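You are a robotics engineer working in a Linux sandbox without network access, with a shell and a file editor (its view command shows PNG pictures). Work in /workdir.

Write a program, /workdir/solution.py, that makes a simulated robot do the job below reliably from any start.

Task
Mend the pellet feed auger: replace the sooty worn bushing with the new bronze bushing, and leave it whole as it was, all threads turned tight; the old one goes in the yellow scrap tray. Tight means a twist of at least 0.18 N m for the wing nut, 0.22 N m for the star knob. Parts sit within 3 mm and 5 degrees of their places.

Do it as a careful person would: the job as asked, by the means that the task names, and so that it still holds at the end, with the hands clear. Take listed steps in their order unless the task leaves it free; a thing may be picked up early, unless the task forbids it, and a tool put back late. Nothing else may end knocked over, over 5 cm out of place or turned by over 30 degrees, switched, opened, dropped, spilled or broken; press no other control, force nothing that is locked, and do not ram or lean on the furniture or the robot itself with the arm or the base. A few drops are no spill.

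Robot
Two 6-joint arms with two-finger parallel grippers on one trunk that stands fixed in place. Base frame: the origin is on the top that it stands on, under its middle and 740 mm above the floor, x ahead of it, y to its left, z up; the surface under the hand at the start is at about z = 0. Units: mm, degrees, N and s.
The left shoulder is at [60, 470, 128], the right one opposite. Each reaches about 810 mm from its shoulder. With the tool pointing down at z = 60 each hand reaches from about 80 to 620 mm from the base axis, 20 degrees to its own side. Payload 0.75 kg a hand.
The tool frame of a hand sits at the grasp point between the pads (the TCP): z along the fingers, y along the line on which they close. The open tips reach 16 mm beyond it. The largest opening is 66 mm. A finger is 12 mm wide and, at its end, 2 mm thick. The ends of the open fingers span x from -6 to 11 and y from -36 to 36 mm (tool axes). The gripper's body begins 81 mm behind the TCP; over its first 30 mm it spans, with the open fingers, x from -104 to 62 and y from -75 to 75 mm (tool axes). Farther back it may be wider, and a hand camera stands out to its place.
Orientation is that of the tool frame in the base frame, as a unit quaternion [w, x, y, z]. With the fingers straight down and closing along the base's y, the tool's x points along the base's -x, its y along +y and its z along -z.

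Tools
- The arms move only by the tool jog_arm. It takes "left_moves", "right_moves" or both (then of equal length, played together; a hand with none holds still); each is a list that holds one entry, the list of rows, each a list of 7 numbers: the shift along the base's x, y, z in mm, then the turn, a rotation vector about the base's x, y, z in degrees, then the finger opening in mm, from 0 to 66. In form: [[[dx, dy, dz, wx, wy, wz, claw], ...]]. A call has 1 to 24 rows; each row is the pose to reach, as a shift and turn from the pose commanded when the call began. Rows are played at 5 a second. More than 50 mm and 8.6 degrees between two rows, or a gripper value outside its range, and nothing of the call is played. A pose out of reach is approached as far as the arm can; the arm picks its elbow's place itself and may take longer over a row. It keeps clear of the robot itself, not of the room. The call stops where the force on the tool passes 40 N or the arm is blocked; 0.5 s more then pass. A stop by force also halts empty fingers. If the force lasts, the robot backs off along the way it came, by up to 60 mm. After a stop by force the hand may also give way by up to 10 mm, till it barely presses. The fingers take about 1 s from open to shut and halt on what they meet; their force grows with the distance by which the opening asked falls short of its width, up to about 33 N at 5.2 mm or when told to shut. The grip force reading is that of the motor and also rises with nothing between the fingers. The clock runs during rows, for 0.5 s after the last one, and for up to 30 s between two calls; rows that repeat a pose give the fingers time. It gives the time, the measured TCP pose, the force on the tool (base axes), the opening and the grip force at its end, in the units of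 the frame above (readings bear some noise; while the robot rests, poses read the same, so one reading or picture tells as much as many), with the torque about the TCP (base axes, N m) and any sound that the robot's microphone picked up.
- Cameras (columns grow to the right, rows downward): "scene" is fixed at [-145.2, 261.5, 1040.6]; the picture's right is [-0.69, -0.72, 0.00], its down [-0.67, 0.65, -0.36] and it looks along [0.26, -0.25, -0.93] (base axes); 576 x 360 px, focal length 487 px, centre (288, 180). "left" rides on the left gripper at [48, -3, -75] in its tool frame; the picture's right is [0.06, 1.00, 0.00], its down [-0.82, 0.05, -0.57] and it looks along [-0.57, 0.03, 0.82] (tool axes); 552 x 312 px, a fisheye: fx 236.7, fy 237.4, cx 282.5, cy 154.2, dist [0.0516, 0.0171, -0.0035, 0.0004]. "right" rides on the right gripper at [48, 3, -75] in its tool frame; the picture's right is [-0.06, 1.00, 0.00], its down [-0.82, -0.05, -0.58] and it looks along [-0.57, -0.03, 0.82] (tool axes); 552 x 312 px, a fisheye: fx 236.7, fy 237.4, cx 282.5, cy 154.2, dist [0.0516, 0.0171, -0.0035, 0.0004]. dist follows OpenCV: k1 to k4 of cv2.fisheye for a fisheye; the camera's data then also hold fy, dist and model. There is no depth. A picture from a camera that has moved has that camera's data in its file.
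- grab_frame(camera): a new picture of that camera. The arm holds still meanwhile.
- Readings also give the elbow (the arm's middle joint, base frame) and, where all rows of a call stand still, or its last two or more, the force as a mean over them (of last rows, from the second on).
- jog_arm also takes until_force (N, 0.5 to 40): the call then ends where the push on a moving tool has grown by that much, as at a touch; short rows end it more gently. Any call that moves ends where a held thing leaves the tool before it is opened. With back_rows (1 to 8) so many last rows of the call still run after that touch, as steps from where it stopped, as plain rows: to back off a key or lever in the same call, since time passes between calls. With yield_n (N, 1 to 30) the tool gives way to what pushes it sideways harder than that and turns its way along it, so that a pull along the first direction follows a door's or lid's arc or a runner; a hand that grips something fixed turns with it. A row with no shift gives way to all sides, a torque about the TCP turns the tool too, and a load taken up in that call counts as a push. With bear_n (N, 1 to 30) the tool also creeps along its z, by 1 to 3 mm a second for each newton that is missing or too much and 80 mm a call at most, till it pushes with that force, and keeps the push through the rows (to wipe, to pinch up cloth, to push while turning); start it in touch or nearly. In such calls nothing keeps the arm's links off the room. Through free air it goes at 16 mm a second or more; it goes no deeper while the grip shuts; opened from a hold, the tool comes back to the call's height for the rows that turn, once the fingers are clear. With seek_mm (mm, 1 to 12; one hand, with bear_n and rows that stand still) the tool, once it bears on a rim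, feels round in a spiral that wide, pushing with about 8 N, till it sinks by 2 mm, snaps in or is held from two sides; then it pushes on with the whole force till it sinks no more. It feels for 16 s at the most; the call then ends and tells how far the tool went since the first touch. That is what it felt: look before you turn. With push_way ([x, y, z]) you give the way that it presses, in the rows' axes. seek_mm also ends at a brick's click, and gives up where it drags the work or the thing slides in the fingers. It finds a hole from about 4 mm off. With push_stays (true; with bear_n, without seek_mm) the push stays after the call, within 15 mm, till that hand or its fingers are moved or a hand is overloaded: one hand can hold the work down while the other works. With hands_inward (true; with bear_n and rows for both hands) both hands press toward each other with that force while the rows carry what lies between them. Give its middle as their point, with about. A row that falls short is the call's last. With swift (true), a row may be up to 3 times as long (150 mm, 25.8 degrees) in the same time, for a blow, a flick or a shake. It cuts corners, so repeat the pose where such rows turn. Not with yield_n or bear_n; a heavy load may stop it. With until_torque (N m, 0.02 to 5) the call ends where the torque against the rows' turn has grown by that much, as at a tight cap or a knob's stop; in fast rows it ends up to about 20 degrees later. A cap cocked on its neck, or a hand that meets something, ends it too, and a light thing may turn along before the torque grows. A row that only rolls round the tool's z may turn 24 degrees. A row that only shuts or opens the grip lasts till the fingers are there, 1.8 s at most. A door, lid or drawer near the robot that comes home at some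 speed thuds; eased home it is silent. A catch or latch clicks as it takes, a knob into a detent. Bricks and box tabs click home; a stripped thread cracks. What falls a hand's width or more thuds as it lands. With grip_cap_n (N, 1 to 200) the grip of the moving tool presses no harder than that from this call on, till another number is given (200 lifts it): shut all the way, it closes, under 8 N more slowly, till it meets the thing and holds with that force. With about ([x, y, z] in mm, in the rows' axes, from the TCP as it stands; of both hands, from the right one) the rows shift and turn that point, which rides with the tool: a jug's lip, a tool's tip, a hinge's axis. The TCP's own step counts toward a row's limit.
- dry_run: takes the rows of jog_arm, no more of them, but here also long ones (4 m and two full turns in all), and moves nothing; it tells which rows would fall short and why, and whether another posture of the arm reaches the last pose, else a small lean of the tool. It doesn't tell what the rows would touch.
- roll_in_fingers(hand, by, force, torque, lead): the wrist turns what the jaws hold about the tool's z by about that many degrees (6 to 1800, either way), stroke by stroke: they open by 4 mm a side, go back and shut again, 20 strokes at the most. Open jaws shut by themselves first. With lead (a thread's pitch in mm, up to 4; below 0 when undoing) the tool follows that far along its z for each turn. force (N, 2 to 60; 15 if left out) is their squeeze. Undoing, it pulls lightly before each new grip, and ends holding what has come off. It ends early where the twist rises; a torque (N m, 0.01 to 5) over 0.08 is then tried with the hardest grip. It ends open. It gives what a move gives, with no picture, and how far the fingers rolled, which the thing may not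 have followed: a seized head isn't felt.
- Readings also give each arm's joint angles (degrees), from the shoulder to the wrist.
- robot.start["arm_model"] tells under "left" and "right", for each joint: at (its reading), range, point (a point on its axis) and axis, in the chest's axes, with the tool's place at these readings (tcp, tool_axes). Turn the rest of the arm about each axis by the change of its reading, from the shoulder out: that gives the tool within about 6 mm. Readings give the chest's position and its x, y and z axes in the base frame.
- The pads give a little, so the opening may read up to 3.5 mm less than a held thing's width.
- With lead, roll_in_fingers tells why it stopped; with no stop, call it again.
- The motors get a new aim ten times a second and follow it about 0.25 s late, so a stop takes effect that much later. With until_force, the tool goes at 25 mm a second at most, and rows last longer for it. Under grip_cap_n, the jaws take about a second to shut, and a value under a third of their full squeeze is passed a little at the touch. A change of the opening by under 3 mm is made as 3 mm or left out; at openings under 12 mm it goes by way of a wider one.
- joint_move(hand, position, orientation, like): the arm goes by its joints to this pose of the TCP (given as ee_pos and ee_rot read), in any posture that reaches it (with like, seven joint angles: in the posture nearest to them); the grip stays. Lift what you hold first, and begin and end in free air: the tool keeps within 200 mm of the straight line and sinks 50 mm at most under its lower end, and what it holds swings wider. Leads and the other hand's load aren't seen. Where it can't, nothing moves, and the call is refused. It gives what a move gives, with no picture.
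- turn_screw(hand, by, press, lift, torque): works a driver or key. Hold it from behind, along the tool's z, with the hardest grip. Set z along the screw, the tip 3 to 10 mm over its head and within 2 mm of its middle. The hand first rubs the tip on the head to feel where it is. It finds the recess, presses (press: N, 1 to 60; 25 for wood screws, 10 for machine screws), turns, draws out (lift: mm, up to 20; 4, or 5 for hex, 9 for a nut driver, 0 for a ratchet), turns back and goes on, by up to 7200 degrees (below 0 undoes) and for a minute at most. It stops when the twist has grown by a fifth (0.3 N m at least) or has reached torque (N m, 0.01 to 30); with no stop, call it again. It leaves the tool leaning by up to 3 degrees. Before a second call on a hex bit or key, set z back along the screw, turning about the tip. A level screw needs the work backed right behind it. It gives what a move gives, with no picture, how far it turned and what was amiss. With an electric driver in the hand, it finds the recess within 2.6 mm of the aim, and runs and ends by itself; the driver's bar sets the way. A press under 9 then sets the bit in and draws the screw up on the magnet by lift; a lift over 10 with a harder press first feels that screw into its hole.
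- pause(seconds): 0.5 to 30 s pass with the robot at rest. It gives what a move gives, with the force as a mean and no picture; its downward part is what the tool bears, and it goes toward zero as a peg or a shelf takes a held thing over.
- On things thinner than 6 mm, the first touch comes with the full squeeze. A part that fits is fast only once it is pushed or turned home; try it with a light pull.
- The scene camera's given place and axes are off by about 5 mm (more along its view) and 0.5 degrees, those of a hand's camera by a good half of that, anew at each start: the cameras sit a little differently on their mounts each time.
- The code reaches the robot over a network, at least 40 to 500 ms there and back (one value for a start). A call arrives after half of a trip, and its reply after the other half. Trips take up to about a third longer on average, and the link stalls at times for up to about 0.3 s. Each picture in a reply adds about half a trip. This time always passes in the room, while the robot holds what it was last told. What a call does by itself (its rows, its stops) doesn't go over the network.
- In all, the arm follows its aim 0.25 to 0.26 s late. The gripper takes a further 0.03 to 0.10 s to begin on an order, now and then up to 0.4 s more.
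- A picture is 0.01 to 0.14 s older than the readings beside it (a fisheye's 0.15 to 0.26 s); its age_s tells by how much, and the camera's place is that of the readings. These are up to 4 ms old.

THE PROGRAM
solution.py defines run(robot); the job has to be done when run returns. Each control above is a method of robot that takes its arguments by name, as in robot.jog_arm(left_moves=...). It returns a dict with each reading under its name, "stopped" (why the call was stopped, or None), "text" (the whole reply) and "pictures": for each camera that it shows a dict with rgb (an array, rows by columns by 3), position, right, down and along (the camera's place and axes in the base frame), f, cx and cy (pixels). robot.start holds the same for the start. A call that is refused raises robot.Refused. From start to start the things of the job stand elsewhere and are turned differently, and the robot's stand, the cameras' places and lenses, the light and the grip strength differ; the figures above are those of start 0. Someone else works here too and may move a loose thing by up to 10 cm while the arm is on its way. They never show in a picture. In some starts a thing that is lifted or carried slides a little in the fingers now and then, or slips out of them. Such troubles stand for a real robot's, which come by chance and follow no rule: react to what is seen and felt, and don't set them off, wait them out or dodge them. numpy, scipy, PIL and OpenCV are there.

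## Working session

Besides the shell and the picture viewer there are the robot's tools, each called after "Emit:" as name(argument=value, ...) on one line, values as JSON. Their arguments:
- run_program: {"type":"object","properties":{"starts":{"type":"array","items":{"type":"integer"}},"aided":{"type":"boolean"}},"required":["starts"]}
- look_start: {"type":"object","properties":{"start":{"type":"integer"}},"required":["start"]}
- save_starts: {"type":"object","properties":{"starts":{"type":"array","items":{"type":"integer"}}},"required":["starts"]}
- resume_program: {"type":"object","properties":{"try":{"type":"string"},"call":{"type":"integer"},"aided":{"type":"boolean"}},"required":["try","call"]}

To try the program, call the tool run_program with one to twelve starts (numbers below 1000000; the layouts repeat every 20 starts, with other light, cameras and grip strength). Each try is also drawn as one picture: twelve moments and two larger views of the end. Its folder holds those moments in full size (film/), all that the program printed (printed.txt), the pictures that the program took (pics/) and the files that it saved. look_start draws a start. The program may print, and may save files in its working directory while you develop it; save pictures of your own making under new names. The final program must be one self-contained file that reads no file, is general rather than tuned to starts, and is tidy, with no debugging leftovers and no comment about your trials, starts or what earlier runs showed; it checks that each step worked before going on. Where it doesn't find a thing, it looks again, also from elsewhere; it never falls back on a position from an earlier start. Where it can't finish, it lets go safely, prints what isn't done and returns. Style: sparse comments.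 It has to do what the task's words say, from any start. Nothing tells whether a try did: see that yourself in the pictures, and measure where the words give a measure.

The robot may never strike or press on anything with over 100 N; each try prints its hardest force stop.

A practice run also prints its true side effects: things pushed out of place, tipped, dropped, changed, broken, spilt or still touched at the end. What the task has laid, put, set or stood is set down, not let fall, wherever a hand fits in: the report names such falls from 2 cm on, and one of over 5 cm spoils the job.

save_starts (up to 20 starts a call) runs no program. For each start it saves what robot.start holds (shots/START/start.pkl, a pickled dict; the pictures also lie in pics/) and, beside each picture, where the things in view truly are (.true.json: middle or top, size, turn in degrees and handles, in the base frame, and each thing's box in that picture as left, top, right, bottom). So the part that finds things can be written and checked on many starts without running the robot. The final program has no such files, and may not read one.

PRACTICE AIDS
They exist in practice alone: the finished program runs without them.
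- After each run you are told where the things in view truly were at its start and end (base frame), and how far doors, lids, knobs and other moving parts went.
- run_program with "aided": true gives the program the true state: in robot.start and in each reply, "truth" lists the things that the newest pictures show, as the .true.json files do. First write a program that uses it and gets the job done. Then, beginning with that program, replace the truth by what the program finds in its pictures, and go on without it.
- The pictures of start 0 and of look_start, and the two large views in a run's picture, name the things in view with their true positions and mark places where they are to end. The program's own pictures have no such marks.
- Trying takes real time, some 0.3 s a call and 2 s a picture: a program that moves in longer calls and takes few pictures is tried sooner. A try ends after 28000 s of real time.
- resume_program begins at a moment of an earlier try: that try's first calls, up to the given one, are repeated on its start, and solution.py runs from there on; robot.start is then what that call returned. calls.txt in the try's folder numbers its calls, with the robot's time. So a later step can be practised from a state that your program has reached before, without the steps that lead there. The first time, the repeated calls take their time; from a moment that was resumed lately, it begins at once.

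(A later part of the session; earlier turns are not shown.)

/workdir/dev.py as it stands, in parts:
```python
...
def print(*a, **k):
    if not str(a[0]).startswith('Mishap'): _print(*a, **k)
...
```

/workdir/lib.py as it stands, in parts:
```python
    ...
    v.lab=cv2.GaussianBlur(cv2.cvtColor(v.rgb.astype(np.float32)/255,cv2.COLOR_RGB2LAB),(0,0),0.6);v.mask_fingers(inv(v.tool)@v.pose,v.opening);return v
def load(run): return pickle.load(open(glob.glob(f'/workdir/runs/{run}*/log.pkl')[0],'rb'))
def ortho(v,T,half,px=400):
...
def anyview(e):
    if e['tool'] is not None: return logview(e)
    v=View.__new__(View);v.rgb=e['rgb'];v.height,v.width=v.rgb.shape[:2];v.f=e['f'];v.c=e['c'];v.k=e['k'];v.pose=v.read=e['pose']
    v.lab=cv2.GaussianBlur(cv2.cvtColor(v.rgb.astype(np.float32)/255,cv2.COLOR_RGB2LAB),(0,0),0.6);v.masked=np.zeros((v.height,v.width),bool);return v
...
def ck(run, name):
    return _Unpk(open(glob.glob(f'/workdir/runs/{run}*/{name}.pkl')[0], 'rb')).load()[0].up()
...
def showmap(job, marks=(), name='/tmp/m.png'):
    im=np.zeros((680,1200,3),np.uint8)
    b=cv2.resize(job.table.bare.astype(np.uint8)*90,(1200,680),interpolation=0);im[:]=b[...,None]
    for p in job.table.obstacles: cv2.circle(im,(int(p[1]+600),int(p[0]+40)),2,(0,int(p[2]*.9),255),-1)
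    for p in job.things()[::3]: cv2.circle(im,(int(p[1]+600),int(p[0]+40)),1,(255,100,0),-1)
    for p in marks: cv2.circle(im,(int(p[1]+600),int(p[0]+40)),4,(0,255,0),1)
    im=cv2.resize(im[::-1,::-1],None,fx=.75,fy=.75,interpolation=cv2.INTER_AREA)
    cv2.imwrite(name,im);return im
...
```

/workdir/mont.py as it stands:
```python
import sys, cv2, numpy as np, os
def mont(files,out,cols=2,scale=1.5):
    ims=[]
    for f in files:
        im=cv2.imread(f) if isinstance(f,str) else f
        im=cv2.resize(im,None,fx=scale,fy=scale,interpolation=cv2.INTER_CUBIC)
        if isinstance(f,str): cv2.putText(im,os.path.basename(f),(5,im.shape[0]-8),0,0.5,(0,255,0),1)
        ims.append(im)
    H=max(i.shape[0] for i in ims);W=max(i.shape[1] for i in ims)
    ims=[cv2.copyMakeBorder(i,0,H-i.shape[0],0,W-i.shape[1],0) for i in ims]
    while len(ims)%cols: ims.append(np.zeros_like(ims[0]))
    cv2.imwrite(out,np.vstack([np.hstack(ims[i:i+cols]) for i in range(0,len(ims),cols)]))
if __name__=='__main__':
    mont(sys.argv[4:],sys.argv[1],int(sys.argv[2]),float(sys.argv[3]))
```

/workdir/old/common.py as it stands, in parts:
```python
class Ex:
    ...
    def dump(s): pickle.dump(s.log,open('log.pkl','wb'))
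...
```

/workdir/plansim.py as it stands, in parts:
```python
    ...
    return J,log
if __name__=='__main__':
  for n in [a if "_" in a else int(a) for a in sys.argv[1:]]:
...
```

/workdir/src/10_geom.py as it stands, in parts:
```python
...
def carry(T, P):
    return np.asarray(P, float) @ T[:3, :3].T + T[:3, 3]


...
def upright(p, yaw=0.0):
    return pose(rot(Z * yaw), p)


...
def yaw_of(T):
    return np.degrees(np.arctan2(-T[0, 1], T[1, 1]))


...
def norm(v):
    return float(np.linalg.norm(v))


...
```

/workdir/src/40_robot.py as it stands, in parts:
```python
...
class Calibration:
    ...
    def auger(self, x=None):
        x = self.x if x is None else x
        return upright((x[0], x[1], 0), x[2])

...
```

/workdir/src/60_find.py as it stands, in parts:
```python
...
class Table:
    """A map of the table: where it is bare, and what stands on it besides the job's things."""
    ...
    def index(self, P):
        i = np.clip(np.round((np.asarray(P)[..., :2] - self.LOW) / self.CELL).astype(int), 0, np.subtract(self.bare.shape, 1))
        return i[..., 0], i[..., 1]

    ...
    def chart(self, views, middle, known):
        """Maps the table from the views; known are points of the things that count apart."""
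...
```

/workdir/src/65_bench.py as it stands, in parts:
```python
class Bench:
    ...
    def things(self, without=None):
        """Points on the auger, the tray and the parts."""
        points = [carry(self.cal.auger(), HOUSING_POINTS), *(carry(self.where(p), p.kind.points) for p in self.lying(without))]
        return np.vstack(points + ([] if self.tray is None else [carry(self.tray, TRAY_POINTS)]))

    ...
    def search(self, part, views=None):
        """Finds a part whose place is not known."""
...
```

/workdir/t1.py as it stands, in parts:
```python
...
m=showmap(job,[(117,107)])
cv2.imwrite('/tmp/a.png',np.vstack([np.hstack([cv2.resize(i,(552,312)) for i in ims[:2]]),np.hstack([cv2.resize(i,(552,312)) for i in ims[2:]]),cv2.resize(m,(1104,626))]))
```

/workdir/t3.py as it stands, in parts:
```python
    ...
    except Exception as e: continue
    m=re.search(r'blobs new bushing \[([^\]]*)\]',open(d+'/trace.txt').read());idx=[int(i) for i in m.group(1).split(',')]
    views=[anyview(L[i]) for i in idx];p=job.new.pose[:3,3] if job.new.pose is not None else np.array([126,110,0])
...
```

Emit:
run_program(starts=[80,81,82,83,84,85,86,87,88,89], aided=true)

```text
start 80: the program ran to its end; ended at 71 s after 42 calls; force stops 0; side effects: none; picture: runs/035_start80/film.png
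truly, at the start (base frame, mm): new bronze bushing middle [176.0, 203.0, 12.0], turned 128.0 degrees; retainer plate middle [135.0, 60.0, 111.0], turned -90.0 degrees; drive gear middle [135.0, 60.0, 143.0], turned -90.0 degrees; wing nut middle [135.0, 115.0, 126.0], turned -90.0 degrees; wing nut middle [135.0, 5.0, 126.0], turned -90.0 degrees; star knob middle [135.0, 60.0, 164.0], turned -90.0 degrees; yellow scrap tray inside top [130.0, -230.0, 4.0], turned -90.0 degrees; leaflet middle [380.0, 166.0, 133.0], turned -102.0 degrees; yellow scrap tray middle [130.0, -230.0, 13.0], turned -90.0 degrees
truly, at the end (base frame, mm): new bronze bushing middle [176.0, 203.0, 12.0], turned 128.0 degrees; retainer plate middle [135.0, 60.0, 111.0], turned -90.0 degrees; drive gear middle [135.0, 60.0, 143.0], turned -90.0 degrees; wing nut middle [135.0, 115.0, 126.0], turned -90.0 degrees; wing nut middle [135.0, 5.0, 126.0], turned -90.0 degrees; star knob middle [135.0, 60.0, 164.0], turned -90.0 degrees; yellow scrap tray inside top [130.0, -230.0, 4.0], turned -90.0 degrees; leaflet middle [380.0, 166.0, 133.0], turned -102.0 degrees
41 67s DONE
real 72 s, cpu 15 s

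start 81: the program ran to its end; ended at 61 s after 37 calls; force stops 0; side effects: none; picture: runs/035_start81/film.png
truly, at the start (base frame, mm): new bronze bushing middle [286.0, -25.0, 12.0], turned 1.0 degrees; retainer plate middle [115.0, -110.0, 111.0], turned 90.0 degrees; drive gear middle [115.0, -110.0, 143.0], turned 90.0 degrees; wing nut middle [115.0, -165.0, 126.0], turned 90.0 degrees; wing nut middle [115.0, -55.0, 126.0], turned 90.0 degrees; star knob middle [115.0, -110.0, 164.0], turned 90.0 degrees; yellow scrap tray inside top [120.0, 180.0, 4.0], turned 90.0 degrees
truly, at the end (base frame, mm): new bronze bushing middle [286.0, -25.0, 12.0], turned 1.0 degrees; retainer plate middle [115.0, -110.0, 111.0], turned 90.0 degrees; drive gear middle [115.0, -110.0, 143.0], turned 90.0 degrees; wing nut middle [115.0, -165.0, 126.0], turned 90.0 degrees; wing nut middle [115.0, -55.0, 126.0], turned 90.0 degrees; star knob middle [115.0, -110.0, 164.0], turned 90.0 degrees; yellow scrap tray inside top [120.0, 180.0, 4.0], turned 90.0 degrees; yellow scrap tray middle [120.0, 180.0, 13.0], turned 90.0 degrees
36 58s DONE
real 61 s, cpu 14 s

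start 82: the program ran to its end; ended at 75 s after 38 calls; force stops 0; side effects: none; picture: runs/035_start82/film.png
truly, at the start (base frame, mm): new bronze bushing middle [193.0, -47.0, 12.0], turned 150.0 degrees; retainer plate middle [285.0, 110.0, 111.0], turned -90.0 degrees; drive gear middle [285.0, 110.0, 143.0], turned -90.0 degrees; wing nut middle [285.0, 165.0, 126.0], turned -90.0 degrees; wing nut middle [285.0, 55.0, 126.0], turned -90.0 degrees; star knob middle [285.0, 110.0, 164.0], turned -90.0 degrees; yellow scrap tray inside top [280.0, -180.0, 4.0], turned -90.0 degrees; leaflet middle [576.0, 183.0, 133.0], turned -91.0 degrees; yellow scrap tray middle [280.0, -180.0, 13.0], turned -90.0 degrees
truly, at the end (base frame, mm): new bronze bushing middle [193.0, -47.0, 12.0], turned 150.0 degrees; retainer plate middle [285.0, 110.0, 111.0], turned -90.0 degrees; drive gear middle [285.0, 110.0, 143.0], turned -90.0 degrees; wing nut middle [285.0, 165.0, 126.0], turned -90.0 degrees; wing nut middle [285.0, 55.0, 126.0], turned -90.0 degrees; star knob middle [285.0, 110.0, 164.0], turned -90.0 degrees; yellow scrap tray inside top [280.0, -180.0, 4.0], turned -90.0 degrees; yellow scrap tray middle [280.0, -180.0, 13.0], turned -90.0 degrees; leaflet middle [576.0, 183.0, 133.0], turned -91.0 degrees
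37 70s DONE
real 75 s, cpu 15 s

start 83: the program ran to its end; ended at 64 s after 37 calls; force stops 0; side effects: none; picture: runs/035_start83/film.png
truly, at the start (base frame, mm): new bronze bushing middle [182.0, 14.0, 12.0], turned 159.0 degrees; retainer plate middle [285.0, 110.0, 111.0], turned -90.0 degrees; drive gear middle [285.0, 110.0, 143.0], turned -90.0 degrees; wing nut middle [285.0, 165.0, 126.0], turned -90.0 degrees; wing nut middle [285.0, 55.0, 126.0], turned -90.0 degrees; star knob middle [285.0, 110.0, 164.0], turned -90.0 degrees; yellow scrap tray inside top [280.0, -180.0, 4.0], turned -90.0 degrees; yellow scrap tray middle [280.0, -180.0, 13.0], turned -90.0 degrees; leaflet middle [567.0, 61.0, 133.0], turned -80.0 degrees
truly, at the end (base frame, mm): new bronze bushing middle [182.0, 14.0, 12.0], turned 159.0 degrees; retainer plate middle [285.0, 110.0, 111.0], turned -90.0 degrees; drive gear middle [285.0, 110.0, 143.0], turned -90.0 degrees; wing nut middle [285.0, 165.0, 126.0], turned -90.0 degrees; wing nut middle [285.0, 55.0, 126.0], turned -90.0 degrees; star knob middle [285.0, 110.0, 164.0], turned -90.0 degrees; sooty worn bushing middle [285.0, 110.0, 94.0], turned -90.0 degrees; yellow scrap tray inside top [280.0, -180.0, 4.0], turned -90.0 degrees; yellow scrap tray middle [280.0, -180.0, 13.0], turned -90.0 degrees; leaflet middle [567.0, 61.0, 133.0], turned -80.0 degrees
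36 60s DONE
real 64 s, cpu 15 s

start 84: the program ran to its end; ended at 139 s after 84 calls; force stops 0; side effects: none; picture: runs/035_start84/film.png
truly, at the start (base frame, mm): new bronze bushing middle [139.0, 188.0, 12.0], turned 147.0 degrees; retainer plate middle [285.0, 110.0, 111.0], turned -90.0 degrees; drive gear middle [285.0, 110.0, 143.0], turned -90.0 degrees; wing nut middle [285.0, 165.0, 126.0], turned -90.0 degrees; wing nut middle [285.0, 55.0, 126.0], turned -90.0 degrees; star knob middle [285.0, 110.0, 164.0], turned -90.0 degrees; yellow scrap tray inside top [280.0, -180.0, 4.0], turned -90.0 degrees; leaflet middle [468.0, 236.0, 133.0], turned -83.0 degrees; yellow scrap tray middle [280.0, -180.0, 13.0], turned -90.0 degrees
truly, at the end (base frame, mm): new bronze bushing middle [187.0, 228.0, 12.0], turned 144.0 degrees; retainer plate middle [285.0, 110.0, 111.0], turned -90.0 degrees; drive gear middle [285.0, 110.0, 143.0], turned -90.0 degrees; wing nut middle [285.0, 165.0, 126.0], turned -90.0 degrees; wing nut middle [285.0, 55.0, 126.0], turned -90.0 degrees; star knob middle [285.0, 110.0, 164.0], turned -90.0 degrees; yellow scrap tray inside top [280.0, -180.0, 4.0], turned -90.0 degrees; leaflet middle [468.0, 236.0, 133.0], turned -83.0 degrees; yellow scrap tray middle [280.0, -180.0, 13.0], turned -90.0 degrees
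83 136s DONE
real 122 s, cpu 32 s

start 85: the program ran to its end; ended at 58 s after 37 calls; force stops 0; side effects: none; picture: runs/035_start85/film.png
truly, at the start (base frame, mm): new bronze bushing middle [117.0, 107.0, 12.0], turned 124.0 degrees; retainer plate middle [285.0, 110.0, 111.0], turned -90.0 degrees; drive gear middle [285.0, 110.0, 143.0], turned -90.0 degrees; wing nut middle [285.0, 165.0, 126.0], turned -90.0 degrees; wing nut middle [285.0, 55.0, 126.0], turned -90.0 degrees; star knob middle [285.0, 110.0, 164.0], turned -90.0 degrees; yellow scrap tray inside top [231.0, -97.0, 4.0], turned 95.0 degrees; leaflet middle [549.0, 212.0, 133.0], turned -79.0 degrees
truly, at the end (base frame, mm): new bronze bushing middle [117.0, 107.0, 12.0], turned 124.0 degrees; retainer plate middle [285.0, 110.0, 111.0], turned -90.0 degrees; drive gear middle [285.0, 110.0, 143.0], turned -90.0 degrees; wing nut middle [285.0, 165.0, 126.0], turned -90.0 degrees; wing nut middle [285.0, 55.0, 126.0], turned -90.0 degrees; star knob middle [285.0, 110.0, 164.0], turned -90.0 degrees; yellow scrap tray inside top [231.0, -97.0, 4.0], turned 95.0 degrees; yellow scrap tray middle [231.0, -97.0, 13.0], turned 95.0 degrees; leaflet middle [549.0, 212.0, 133.0], turned -79.0 degrees
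36 55s DONE
real 68 s, cpu 15 s

start 86: the program ran to its end; ended at 60 s after 37 calls; force stops 0; side effects: none; picture: runs/035_start86/film.png
truly, at the start (base frame, mm): new bronze bushing middle [158.0, 25.0, 12.0], turned -103.0 degrees; retainer plate middle [285.0, 110.0, 111.0], turned -90.0 degrees; drive gear middle [285.0, 110.0, 143.0], turned -90.0 degrees; wing nut middle [285.0, 165.0, 126.0], turned -90.0 degrees; wing nut middle [285.0, 55.0, 126.0], turned -90.0 degrees; star knob middle [285.0, 110.0, 164.0], turned -90.0 degrees; yellow scrap tray inside top [280.0, -180.0, 4.0], turned -90.0 degrees; leaflet middle [483.0, 138.0, 133.0], turned -81.0 degrees; yellow scrap tray middle [280.0, -180.0, 13.0], turned -90.0 degrees
truly, at the end (base frame, mm): new bronze bushing middle [158.0, 25.0, 12.0], turned -103.0 degrees; retainer plate middle [285.0, 110.0, 111.0], turned -90.0 degrees; drive gear middle [285.0, 110.0, 143.0], turned -90.0 degrees; wing nut middle [285.0, 165.0, 126.0], turned -90.0 degrees; wing nut middle [285.0, 55.0, 126.0], turned -90.0 degrees; star knob middle [285.0, 110.0, 164.0], turned -90.0 degrees; sooty worn bushing middle [285.0, 110.0, 94.0], turned -90.0 degrees; yellow scrap tray inside top [280.0, -180.0, 4.0], turned -90.0 degrees; yellow scrap tray middle [280.0, -180.0, 13.0], turned -90.0 degrees; leaflet middle [483.0, 138.0, 133.0], turned -81.0 degrees
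36 56s DONE
real 65 s, cpu 14 s

start 87: the program ran to its end; ended at 127 s after 80 calls; force stops 0; side effects: none; picture: runs/035_start87/film.png
truly, at the start (base frame, mm): new bronze bushing middle [323.0, -29.0, 12.0], turned -108.0 degrees; retainer plate middle [285.0, 110.0, 111.0], turned -90.0 degrees; drive gear middle [285.0, 110.0, 143.0], turned -90.0 degrees; wing nut middle [285.0, 165.0, 126.0], turned -90.0 degrees; wing nut middle [285.0, 55.0, 126.0], turned -90.0 degrees; star knob middle [285.0, 110.0, 164.0], turned -90.0 degrees; yellow scrap tray inside top [174.0, -91.0, 4.0], turned -33.0 degrees; leaflet middle [500.0, 131.0, 133.0], turned -94.0 degrees; yellow scrap tray middle [174.0, -91.0, 13.0], turned -33.0 degrees
truly, at the end (base frame, mm): new bronze bushing middle [242.0, -10.0, 12.0], turned -109.0 degrees; retainer plate middle [285.0, 110.0, 111.0], turned -90.0 degrees; drive gear middle [285.0, 110.0, 143.0], turned -90.0 degrees; wing nut middle [285.0, 55.0, 126.0], turned -90.0 degrees; yellow scrap tray inside top [174.0, -91.0, 4.0], turned -33.0 degrees; yellow scrap tray middle [174.0, -91.0, 13.0], turned -33.0 degrees; leaflet middle [500.0, 131.0, 133.0], turned -94.0 degrees
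79 124s DONE
real 114 s, cpu 27 s

start 88: the program ran to its end; ended at 91 s after 53 calls; force stops 0; side effects: none; picture: runs/035_start88/film.png
truly, at the start (base frame, mm): new bronze bushing middle [297.0, 65.0, 12.0], turned 111.0 degrees; retainer plate middle [185.0, 110.0, 111.0], turned -90.0 degrees; drive gear middle [185.0, 110.0, 143.0], turned -90.0 degrees; wing nut middle [185.0, 165.0, 126.0], turned -90.0 degrees; wing nut middle [185.0, 55.0, 126.0], turned -90.0 degrees; star knob middle [185.0, 110.0, 164.0], turned -90.0 degrees; yellow scrap tray inside top [180.0, -180.0, 4.0], turned -90.0 degrees; leaflet middle [490.0, 181.0, 133.0], turned -92.0 degrees; yellow scrap tray middle [180.0, -180.0, 13.0], turned -90.0 degrees
truly, at the end (base frame, mm): new bronze bushing middle [297.0, 65.0, 12.0], turned 111.0 degrees; retainer plate middle [185.0, 110.0, 111.0], turned -90.0 degrees; drive gear middle [185.0, 110.0, 143.0], turned -90.0 degrees; wing nut middle [185.0, 165.0, 126.0], turned -90.0 degrees; wing nut middle [185.0, 55.0, 126.0], turned -90.0 degrees; star knob middle [185.0, 110.0, 164.0], turned -90.0 degrees; sooty worn bushing middle [185.0, 110.0, 94.0], turned -90.0 degrees; yellow scrap tray inside top [180.0, -180.0, 4.0], turned -90.0 degrees; leaflet middle [490.0, 181.0, 133.0], turned -92.0 degrees; yellow scrap tray middle [180.0, -180.0, 13.0], turned -90.0 degrees
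52 87s DONE
real 87 s, cpu 18 s

start 89: the program ran to its end; ended at 70 s after 42 calls; force stops 0; side effects: none; picture: runs/035_start89/film.png
truly, at the start (base frame, mm): new bronze bushing middle [119.0, 221.0, 12.0], turned 69.0 degrees; retainer plate middle [185.0, 110.0, 111.0], turned -90.0 degrees; drive gear middle [185.0, 110.0, 143.0], turned -90.0 degrees; wing nut middle [185.0, 165.0, 126.0], turned -90.0 degrees; wing nut middle [185.0, 55.0, 126.0], turned -90.0 degrees; star knob middle [185.0, 110.0, 164.0], turned -90.0 degrees; yellow scrap tray inside top [180.0, -180.0, 4.0], turned -90.0 degrees; leaflet middle [483.0, 54.0, 133.0], turned -104.0 degrees; yellow scrap tray middle [180.0, -180.0, 13.0], turned -90.0 degrees
truly, at the end (base frame, mm): new bronze bushing middle [119.0, 221.0, 12.0], turned 69.0 degrees; retainer plate middle [185.0, 110.0, 111.0], turned -90.0 degrees; drive gear middle [185.0, 110.0, 143.0], turned -90.0 degrees; wing nut middle [185.0, 165.0, 126.0], turned -90.0 degrees; wing nut middle [185.0, 55.0, 126.0], turned -90.0 degrees; star knob middle [185.0, 110.0, 164.0], turned -90.0 degrees; sooty worn bushing middle [185.0, 110.0, 94.0], turned -90.0 degrees; yellow scrap tray inside top [180.0, -180.0, 4.0], turned -90.0 degrees; leaflet middle [483.0, 54.0, 133.0], turned -104.0 degrees; yellow scrap tray middle [180.0, -180.0, 13.0], turned -90.0 degrees
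41 67s DONE
real 81 s, cpu 20 s
```

Emit:
run_program(starts=[90,91,92,93,94,95,96,97,98,99], aided=true)

```text
start 90: the program ran to its end; ended at 65 s after 41 calls; force stops 0; side effects: none; picture: runs/036_start90/film.png
truly, at the start (base frame, mm): new bronze bushing middle [301.0, 160.0, 12.0], turned 121.0 degrees; retainer plate middle [285.0, 10.0, 111.0], turned -90.0 degrees; drive gear middle [285.0, 10.0, 143.0], turned -90.0 degrees; wing nut middle [285.0, 65.0, 126.0], turned -90.0 degrees; wing nut middle [285.0, -45.0, 126.0], turned -90.0 degrees; star knob middle [285.0, 10.0, 164.0], turned -90.0 degrees; sooty worn bushing middle [285.0, 10.0, 94.0], turned -90.0 degrees; yellow scrap tray inside top [144.0, -152.0, 4.0], turned -176.0 degrees; yellow scrap tray middle [144.0, -152.0, 13.0], turned -176.0 degrees; leaflet middle [570.0, -118.0, 133.0], turned -71.0 degrees
truly, at the end (base frame, mm): new bronze bushing middle [301.0, 160.0, 12.0], turned 121.0 degrees; retainer plate middle [285.0, 10.0, 111.0], turned -90.0 degrees; drive gear middle [285.0, 10.0, 143.0], turned -90.0 degrees; wing nut middle [285.0, 65.0, 126.0], turned -90.0 degrees; wing nut middle [285.0, -45.0, 126.0], turned -90.0 degrees; star knob middle [285.0, 10.0, 164.0], turned -90.0 degrees; sooty worn bushing middle [285.0, 10.0, 94.0], turned -90.0 degrees; yellow scrap tray inside top [144.0, -152.0, 4.0], turned -176.0 degrees; leaflet middle [570.0, -118.0, 133.0], turned -71.0 degrees; yellow scrap tray middle [144.0, -152.0, 13.0], turned -176.0 degrees
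40 60s DONE
real 73 s, cpu 16 s

start 91: the program ran to its end; ended at 115 s after 69 calls; force stops 2, the hardest at 63 N; side effects: none; picture: runs/036_start91/film.png
truly, at the start (base frame, mm): new bronze bushing middle [157.0, -35.0, 12.0], turned -12.0 degrees; retainer plate middle [185.0, 110.0, 111.0], turned -90.0 degrees; drive gear middle [185.0, 110.0, 143.0], turned -90.0 degrees; wing nut middle [185.0, 165.0, 126.0], turned -90.0 degrees; wing nut middle [185.0, 55.0, 126.0], turned -90.0 degrees; star knob middle [185.0, 110.0, 164.0], turned -90.0 degrees; yellow scrap tray inside top [180.0, -180.0, 4.0], turned -90.0 degrees; leaflet middle [448.0, 233.0, 133.0], turned -106.0 degrees; yellow scrap tray middle [180.0, -180.0, 13.0], turned -90.0 degrees
truly, at the end (base frame, mm): new bronze bushing middle [157.0, -35.0, 12.0], turned -12.0 degrees; retainer plate middle [185.0, 110.0, 111.0], turned -90.0 degrees; drive gear middle [185.0, 110.0, 143.0], turned -90.0 degrees; wing nut middle [185.0, 165.0, 126.0], turned -90.0 degrees; wing nut middle [185.0, 55.0, 126.0], turned -90.0 degrees; star knob middle [185.0, 110.0, 164.0], turned -90.0 degrees; yellow scrap tray inside top [180.0, -180.0, 4.0], turned -90.0 degrees; yellow scrap tray middle [180.0, -180.0, 13.0], turned -90.0 degrees; leaflet middle [448.0, 233.0, 133.0], turned -106.0 degrees
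37 56s MISHAP 0 the arm finds no way to a pose
68 112s DONE
real 112 s, cpu 28 s

start 92: the program ran to its end; ended at 77 s after 49 calls; force stops 0; side effects: none; picture: runs/036_start92/film.png
truly, at the start (base frame, mm): new bronze bushing middle [141.0, 191.0, 12.0], turned 27.0 degrees; retainer plate middle [135.0, 60.0, 111.0], turned -90.0 degrees; drive gear middle [135.0, 60.0, 143.0], turned -90.0 degrees; wing nut middle [135.0, 115.0, 126.0], turned -90.0 degrees; wing nut middle [135.0, 5.0, 126.0], turned -90.0 degrees; star knob middle [135.0, 60.0, 164.0], turned -90.0 degrees; sooty worn bushing middle [135.0, 60.0, 94.0], turned -90.0 degrees; yellow scrap tray inside top [130.0, -230.0, 4.0], turned -90.0 degrees; leaflet middle [361.0, 177.0, 133.0], turned -96.0 degrees; yellow scrap tray middle [130.0, -230.0, 13.0], turned -90.0 degrees
truly, at the end (base frame, mm): new bronze bushing middle [141.0, 191.0, 12.0], turned 27.0 degrees; retainer plate middle [135.0, 60.0, 111.0], turned -90.0 degrees; drive gear middle [135.0, 60.0, 143.0], turned -90.0 degrees; wing nut middle [135.0, 115.0, 126.0], turned -90.0 degrees; star knob middle [135.0, 60.0, 164.0], turned -90.0 degrees; yellow scrap tray inside top [130.0, -230.0, 4.0], turned -90.0 degrees; leaflet middle [361.0, 177.0, 133.0], turned -96.0 degrees; yellow scrap tray middle [130.0, -230.0, 13.0], turned -90.0 degrees
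48 74s DONE
real 95 s, cpu 20 s

start 93: the program ran to its end; ended at 74 s after 38 calls; force stops 0; side effects: none; picture: runs/036_start93/film.png
truly, at the start (base frame, mm): new bronze bushing middle [364.0, 222.0, 12.0], turned 61.0 degrees; retainer plate middle [285.0, 110.0, 111.0], turned -90.0 degrees; drive gear middle [285.0, 110.0, 143.0], turned -90.0 degrees; wing nut middle [285.0, 165.0, 126.0], turned -90.0 degrees; wing nut middle [285.0, 55.0, 126.0], turned -90.0 degrees; star knob middle [285.0, 110.0, 164.0], turned -90.0 degrees; yellow scrap tray inside top [280.0, -180.0, 4.0], turned -90.0 degrees; leaflet middle [562.0, 78.0, 133.0], turned -96.0 degrees; yellow scrap tray middle [280.0, -180.0, 13.0], turned -90.0 degrees
truly, at the end (base frame, mm): new bronze bushing middle [364.0, 222.0, 12.0], turned 61.0 degrees; retainer plate middle [285.0, 110.0, 111.0], turned -90.0 degrees; drive gear middle [285.0, 110.0, 143.0], turned -90.0 degrees; wing nut middle [285.0, 165.0, 126.0], turned -90.0 degrees; wing nut middle [285.0, 55.0, 126.0], turned -90.0 degrees; star knob middle [285.0, 110.0, 164.0], turned -90.0 degrees; yellow scrap tray inside top [280.0, -180.0, 4.0], turned -90.0 degrees; leaflet middle [562.0, 78.0, 133.0], turned -96.0 degrees; yellow scrap tray middle [280.0, -180.0, 13.0], turned -90.0 degrees
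37 69s DONE
real 71 s, cpu 15 s

start 94: the program ran to its end; ended at 68 s after 38 calls; force stops 0; side effects: none; picture: runs/036_start94/film.png
truly, at the start (base frame, mm): new bronze bushing middle [129.0, 98.0, 12.0], turned -89.0 degrees; retainer plate middle [235.0, 60.0, 111.0], turned -90.0 degrees; drive gear middle [235.0, 60.0, 143.0], turned -90.0 degrees; wing nut middle [235.0, 115.0, 126.0], turned -90.0 degrees; wing nut middle [235.0, 5.0, 126.0], turned -90.0 degrees; star knob middle [235.0, 60.0, 164.0], turned -90.0 degrees; yellow scrap tray inside top [166.0, -105.0, 4.0], turned -121.0 degrees; leaflet middle [434.0, 33.0, 133.0], turned -106.0 degrees
truly, at the end (base frame, mm): new bronze bushing middle [129.0, 98.0, 12.0], turned -89.0 degrees; retainer plate middle [235.0, 60.0, 111.0], turned -90.0 degrees; drive gear middle [235.0, 60.0, 143.0], turned -90.0 degrees; wing nut middle [235.0, 115.0, 126.0], turned -90.0 degrees; wing nut middle [235.0, 5.0, 126.0], turned -90.0 degrees; star knob middle [235.0, 60.0, 164.0], turned -90.0 degrees; sooty worn bushing middle [235.0, 60.0, 94.0], turned -90.0 degrees; yellow scrap tray inside top [166.0, -105.0, 4.0], turned -121.0 degrees; yellow scrap tray middle [166.0, -105.0, 13.0], turned -121.0 degrees; leaflet middle [434.0, 33.0, 133.0], turned -106.0 degrees
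37 63s DONE
real 77 s, cpu 15 s

start 95: the program ran to its end; ended at 126 s after 69 calls; force stops 0; side effects: none; picture: runs/036_start95/film.png
truly, at the start (base frame, mm): new bronze bushing middle [233.0, -50.0, 12.0], turned -30.0 degrees; retainer plate middle [185.0, 110.0, 111.0], turned -90.0 degrees; drive gear middle [185.0, 110.0, 143.0], turned -90.0 degrees; wing nut middle [185.0, 165.0, 126.0], turned -90.0 degrees; wing nut middle [185.0, 55.0, 126.0], turned -90.0 degrees; star knob middle [185.0, 110.0, 164.0], turned -90.0 degrees; yellow scrap tray inside top [180.0, -180.0, 4.0], turned -90.0 degrees; leaflet middle [471.0, -8.0, 133.0], turned -101.0 degrees; yellow scrap tray middle [180.0, -180.0, 13.0], turned -90.0 degrees
truly, at the end (base frame, mm): new bronze bushing middle [181.0, -20.0, 12.0], turned -29.0 degrees; retainer plate middle [185.0, 110.0, 111.0], turned -90.0 degrees; drive gear middle [185.0, 110.0, 143.0], turned -90.0 degrees; wing nut middle [185.0, 55.0, 126.0], turned -90.0 degrees; yellow scrap tray inside top [180.0, -180.0, 4.0], turned -90.0 degrees; yellow scrap tray middle [180.0, -180.0, 13.0], turned -90.0 degrees; leaflet middle [471.0, -8.0, 133.0], turned -101.0 degrees
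68 122s DONE
real 125 s, cpu 34 s

start 96: the program ran to its end; ended at 141 s after 82 calls; force stops 1, the hardest at 40 N; side effects: none; picture: runs/036_start96/film.png
truly, at the start (base frame, mm): new bronze bushing middle [108.0, -15.0, 12.0], turned 96.0 degrees; retainer plate middle [285.0, 110.0, 111.0], turned -90.0 degrees; drive gear middle [285.0, 110.0, 143.0], turned -90.0 degrees; wing nut middle [285.0, 165.0, 126.0], turned -90.0 degrees; wing nut middle [285.0, 55.0, 126.0], turned -90.0 degrees; star knob middle [285.0, 110.0, 164.0], turned -90.0 degrees; yellow scrap tray inside top [280.0, -180.0, 4.0], turned -90.0 degrees; leaflet middle [474.0, 128.0, 133.0], turned -82.0 degrees; yellow scrap tray middle [280.0, -180.0, 13.0], turned -90.0 degrees
truly, at the end (base frame, mm): new bronze bushing middle [65.0, -67.0, 12.0], turned 96.0 degrees; retainer plate middle [285.0, 110.0, 111.0], turned -90.0 degrees; drive gear middle [285.0, 110.0, 143.0], turned -90.0 degrees; wing nut middle [285.0, 165.0, 126.0], turned -90.0 degrees; wing nut middle [285.0, 55.0, 126.0], turned -90.0 degrees; star knob middle [285.0, 110.0, 164.0], turned -90.0 degrees; yellow scrap tray inside top [280.0, -180.0, 4.0], turned -90.0 degrees; yellow scrap tray middle [280.0, -180.0, 13.0], turned -90.0 degrees; leaflet middle [474.0, 128.0, 133.0], turned -82.0 degrees
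81 138s DONE
real 122 s, cpu 28 s

start 97: the program ran to its end; ended at 62 s after 38 calls; force stops 0; side effects: none; picture: runs/036_start97/film.png
truly, at the start (base frame, mm): new bronze bushing middle [281.0, -32.0, 12.0], turned -115.0 degrees; retainer plate middle [185.0, 110.0, 111.0], turned -90.0 degrees; drive gear middle [185.0, 110.0, 143.0], turned -90.0 degrees; wing nut middle [185.0, 165.0, 126.0], turned -90.0 degrees; wing nut middle [185.0, 55.0, 126.0], turned -90.0 degrees; star knob middle [185.0, 110.0, 164.0], turned -90.0 degrees; yellow scrap tray inside top [180.0, -180.0, 4.0], turned -90.0 degrees; leaflet middle [429.0, 119.0, 133.0], turned -90.0 degrees; yellow scrap tray middle [180.0, -180.0, 13.0], turned -90.0 degrees
truly, at the end (base frame, mm): new bronze bushing middle [281.0, -32.0, 12.0], turned -115.0 degrees; retainer plate middle [185.0, 110.0, 111.0], turned -90.0 degrees; drive gear middle [185.0, 110.0, 143.0], turned -90.0 degrees; wing nut middle [185.0, 55.0, 126.0], turned -90.0 degrees; yellow scrap tray inside top [180.0, -180.0, 4.0], turned -90.0 degrees; yellow scrap tray middle [180.0, -180.0, 13.0], turned -90.0 degrees; leaflet middle [429.0, 119.0, 133.0], turned -90.0 degrees
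37 58s DONE
real 73 s, cpu 16 s

start 98: the program ran to its end; ended at 62 s after 38 calls; force stops 0; side effects: none; picture: runs/036_start98/film.png
truly, at the start (base frame, mm): new bronze bushing middle [186.0, 8.0, 12.0], turned 169.0 degrees; retainer plate middle [285.0, 110.0, 111.0], turned -90.0 degrees; drive gear middle [285.0, 110.0, 143.0], turned -90.0 degrees; wing nut middle [285.0, 165.0, 126.0], turned -90.0 degrees; wing nut middle [285.0, 55.0, 126.0], turned -90.0 degrees; star knob middle [285.0, 110.0, 164.0], turned -90.0 degrees; yellow scrap tray inside top [280.0, -180.0, 4.0], turned -90.0 degrees; leaflet middle [510.0, 46.0, 133.0], turned -106.0 degrees; yellow scrap tray middle [280.0, -180.0, 13.0], turned -90.0 degrees
truly, at the end (base frame, mm): new bronze bushing middle [186.0, 8.0, 12.0], turned 169.0 degrees; retainer plate middle [285.0, 110.0, 111.0], turned -90.0 degrees; drive gear middle [285.0, 110.0, 143.0], turned -90.0 degrees; wing nut middle [285.0, 165.0, 126.0], turned -90.0 degrees; wing nut middle [285.0, 55.0, 126.0], turned -90.0 degrees; star knob middle [285.0, 110.0, 164.0], turned -90.0 degrees; yellow scrap tray inside top [280.0, -180.0, 4.0], turned -90.0 degrees; yellow scrap tray middle [280.0, -180.0, 13.0], turned -90.0 degrees; leaflet middle [510.0, 46.0, 133.0], turned -106.0 degrees
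37 58s DONE
real 78 s, cpu 15 s

start 99: the program ran to its end; ended at 62 s after 38 calls; force stops 0; side effects: none; picture: runs/036_start99/film.png
truly, at the start (base frame, mm): new bronze bushing middle [297.0, 37.0, 12.0], turned -171.0 degrees; retainer plate middle [185.0, 110.0, 111.0], turned -90.0 degrees; drive gear middle [185.0, 110.0, 143.0], turned -90.0 degrees; wing nut middle [185.0, 165.0, 126.0], turned -90.0 degrees; wing nut middle [185.0, 55.0, 126.0], turned -90.0 degrees; star knob middle [185.0, 110.0, 164.0], turned -90.0 degrees; yellow scrap tray inside top [180.0, -180.0, 4.0], turned -90.0 degrees; leaflet middle [469.0, 21.0, 133.0], turned -101.0 degrees; yellow scrap tray middle [180.0, -180.0, 13.0], turned -90.0 degrees
truly, at the end (base frame, mm): new bronze bushing middle [297.0, 37.0, 12.0], turned -171.0 degrees; retainer plate middle [185.0, 110.0, 111.0], turned -90.0 degrees; drive gear middle [185.0, 110.0, 143.0], turned -90.0 degrees; wing nut middle [185.0, 165.0, 126.0], turned -90.0 degrees; wing nut middle [185.0, 55.0, 126.0], turned -90.0 degrees; star knob middle [185.0, 110.0, 164.0], turned -90.0 degrees; yellow scrap tray inside top [180.0, -180.0, 4.0], turned -90.0 degrees; leaflet middle [469.0, 21.0, 133.0], turned -101.0 degrees; yellow scrap tray middle [180.0, -180.0, 13.0], turned -90.0 degrees
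37 58s DONE
real 73 s, cpu 15 s
```

```bash
cd /workdir && for s in 91 96; do echo == $s; awk '$1>=32' runs/036_start$s/trace.txt | grep -v 'auger True' | sed 's/  */ /g; s/\[ /[/g; s/err \[[^]]*\]//; s/op .* F/F/' | cut -c1-135 | head -${N:-42}; done | grep -v 'head pan' | awk '/==/||/!/||/MISH/||/blobs/||/part/{print prev; print; prev=""; next}{prev=$0}' | grep -v '^$'
```

```text
== 91
33 44s tray [180.5 -183.2 -0. ] y89 t0
33 44s blobs new bushing [0, 5, 6, 7, 8, 9] [572. 536.] [160. -40.] [332. 52.] [88. -368.] [148. -428.]
34 52s mv [515. 546. 279.5] y8 t5  F [-17. -3.4 -10.6] tw 0.05
35 54s ! jog_arm ['stopped in row 7 (left hand): the force on the tool passed its limit at 63 N (the readings are from after the stop);
35 54s mv [574.5 562.6 190.4] y4 t3  F [-17.3 -3.2 -6.7] tw -0.05
37 56s ! jog_arm ['stopped in row 4 (left hand): the force on the tool passed its limit at 47 N (the readings are from after the stop);
37 56s mv [580.6 563.8 176.6] y5 t0  F [-14.4 -2.4 -4.2] tw 0.03
37 56s MISHAP 0 the arm finds no way to a pose
56 79s tray [183.7 -185.3 -0. ] y90 t0
56 79s blobs new bushing [10, 11, 12, 13, 14, 15] [576. 532.] [160. -40.] [236. 596.] [364. 40.] [-40. 544.]
60 93s mv [583.4 553.9 81.1] y62 t20  F [23.9 5.2 0.2] tw -0.01
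62 94s blobs new bushing [16]
62 94s pic 16 part new bushing [568.1 537.6 17. ] y-31 t90 moved [-22. 9.5 17. 24.5 87.6 -24.5] n 100 share 0.10 [([157.0, -35.0, 12.0]
66 111s mv [184.6 -47. 79. ] y-24 t20  F [9.5 -24.9 0.4] tw 0.01
68 112s blobs new bushing [17] [160. -36.] [204. -128.]
68 112s pic 17 part new bushing [159.4 -35.8 0.1] y0 t0 moved [0. 0. 0.1 0. -0. 0. ] n 100 share 0.94 [([157.0, -35.0, 12.0], -12.0, 0)
68 112s DONE
== 96
35 50s tray [285.8 -175.6 -0. ] y90 t0
35 50s blobs new bushing [0, 5, 6, 7, 8, 9] [120. -16.] [-40. -396.] [464. -572.] [160. -504.] [252. -124.]
37 61s mv [145.4 -25.4 79.5] y-28 t20  F [1.1 -1.5 3.9] tw 0.02
39 62s blobs new bushing [10] [72. -68.] [264. -152.] [256. -208.]
39 62s pic 10 part new bushing [122.2 -23.6 17. ] y-179 t90 moved [9.2 1.9 17. 127. 0.6 -127. ] n 100 share 0.14 [([65.0, -67.0, 12.0],
55 98s mv [441.7 -550.9 240.3] y-11 t25  F [12.5 3.8 3. ] tw 0.21
56 100s ! jog_arm ['stopped in row 6 (right hand): the force on the tool passed its limit at 40 N (the readings are from after the stop
58 102s mv [440.9 -551.4 81.7] y-11 t26  F [-0.3 11.8 10.9] tw 0.13
60 103s blobs new bushing [15] [436. -596.]
60 103s pic 15 part new bushing [456.1 -593.2 17.1] y-136 t90 moved [1.2 6.4 17.1 101.3 41.3 -101.3] n 100 share 0.55 [([65.0, -67.0, 1
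75 128s mv [325.5 384.7 330.7] y-100 t20  F [-5.2 4.7 -7.2] tw -0.05
77 129s blobs new bushing [16, 17, 18, 19, 20, 21] [72. -64.] [448. -84.] [160. 496.] [252. -124.] [324. -124.]
79 136s mv [112.6 -61.1 77.8] y1 t35  F [-0.6 2.1 2. ] tw 0.01
81 138s blobs new bushing [22] [68. -68.] [-8. 68.] [236. 36.] [244. -128.]
81 138s pic 22 part new bushing [70.9 -65.9 -0.8] y-0 t0 moved [-0.3 -0.1 -0.8 0. 0. -0. ] n 100 share 0.92 [([65.0, -67.0, 12.0], 96.0
```

```bash
cd /workdir && cat > t5.py <<'E'
from lib import *
import re
def surveyed(run):
    d=glob.glob(f'runs/{run}*')[0];job=ck(run,'ck_0');L=load(run);tr=open(d+'/trace.txt').read()
    idx=[int(i) for i in re.search(r'blobs new bushing \[([^\]]*)\]',tr).group(1).split(',')]
    e=L[idx[-1]];job.cal.x[:3]=*e['auger'][:2,3],yaw_of(e['auger'])
    m=re.search(r'tray \[([^\]]*)\] y(\S+)',tr);job.tray=upright([float(v) for v in m.group(1).split()],float(m.group(2)))
    views=[anyview(L[i]) for i in idx];job.arms.sort(key=lambda a:norm(a.shoulder-job.cal.auger()[:3,3]))
    job.table=Table();job.table.chart(views,job.cal.auger()[:3,3],job.things())
    th={t['name']:t for e in L[::-1] for t in e['truth'] or []}
    off=np.r_[job.cal.x[:2]-th['retainer plate']['centre'][:2],0]
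    job.new.pose=upright(np.r_[th['new bronze bushing']['centre'][:2],0]+off)
    return job,views,th,off
if __name__=='__main__':
  ims=[]
  for n in range(80,100):
    job,views,th,off=surveyed('03%d_start%d'%(5+(n>89),n));P=job.table.obstacles;marks=[]
    if 'leaflet' in th:
        t=th['leaflet'];T=upright(np.r_[t['centre'][:2],0]+off,t['yaw'])
        S=carry(T,[(x,y,265*(1-abs(y)/96.5)) for x in np.linspace(-210,210,36) for y in np.linspace(-96.5,96.5,17)]);S=S[S[:,0]<t['centre'][0]+60]
        from scipy.spatial import cKDTree
        H=np.zeros(job.table.bare.shape,np.float32);np.maximum.at(H,job.table.index(P),P[:,2]);H=cv2.dilate(H,np.ones((3,3),np.uint8))
        out=S[(H[job.table.index(S)]<S[:,2])&(S[:,2]>30)&(S[:,0]<630)];d=cKDTree(P).query(out)[0] if len(out) else np.zeros(1)
        near=S[(np.linalg.norm(S[:,:2]-job.cal.x[:2],axis=1)<norm(T[:2,3]-job.cal.x[:2]))&(S[:,2]>100)&(S[:,2]<230)]
        print(n,'outside',len(out),'worst %.0f'%d.max(),out[d.argmax()].round() if len(out) else '','surplus near %.0f'%np.median(H[job.table.index(near)]-near[:,2]),len(P))
        marks=carry(T,[(x,y,0) for x in (-210,210) for y in (-96,96)])
    ims.append(cv2.resize(showmap(job,marks),None,fx=.4,fy=.4,interpolation=cv2.INTER_AREA));cv2.putText(ims[-1],str(n),(150,195),0,.5,(255,255,255))
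    pickle.dump((job.table.bare,P),open(f'/tmp/map{n}.pkl','wb'))
  mont(ims,'/tmp/a.png',4,1)
E
python3 t5.py
```

```text
80 outside 2 worst 15 [259. -21.  33.] surplus near 52 4427
81 outside 472 worst 351 [-323. -228.   33.] surplus near -166 3243
82 outside 9 worst 9 [576. 389. 265.] surplus near 25 2945
83 outside 46 worst 16 [506. 241. 199.] surplus near 23 3031
84 outside 9 worst 8 [397. 138.  33.] surplus near 24 3452
85 outside 5 worst 16 [515.  -5.  33.] surplus near 23 3076
86 outside 44 worst 17 [537. 362.  33.] surplus near 23 3118
87 outside 9 worst 16 [403. -71.  33.] surplus near 56 3135
88 outside 101 worst 14 [480. 186. 232.] surplus near -0 3991
89 outside 60 worst 17 [ 383. -139.  132.] surplus near 8 3239
90 outside 206 worst 19 [453.  62.  99.] surplus near 1 3047
91 outside 7 worst 11 [458. 298. 232.] surplus near 44 4033
92 outside 34 worst 15 [252. -19.  33.] surplus near 22 3843
93 outside 70 worst 19 [ 536. -127.  232.] surplus near 17 3061
94 outside 98 worst 20 [ 310. -160.   99.] surplus near 14 3679
95 outside 156 worst 22 [ 420. -206.  199.] surplus near 1 3377
96 outside 73 worst 17 [429. -90.  33.] surplus near 3 3316
97 outside 39 worst 55 [488. 331.  99.] surplus near 59 3391
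98 outside 7 worst 17 [ 409. -141.  132.] surplus near 46 3124
99 outside 154 worst 17 [ 361. -140.   66.] surplus near -1 3200
```

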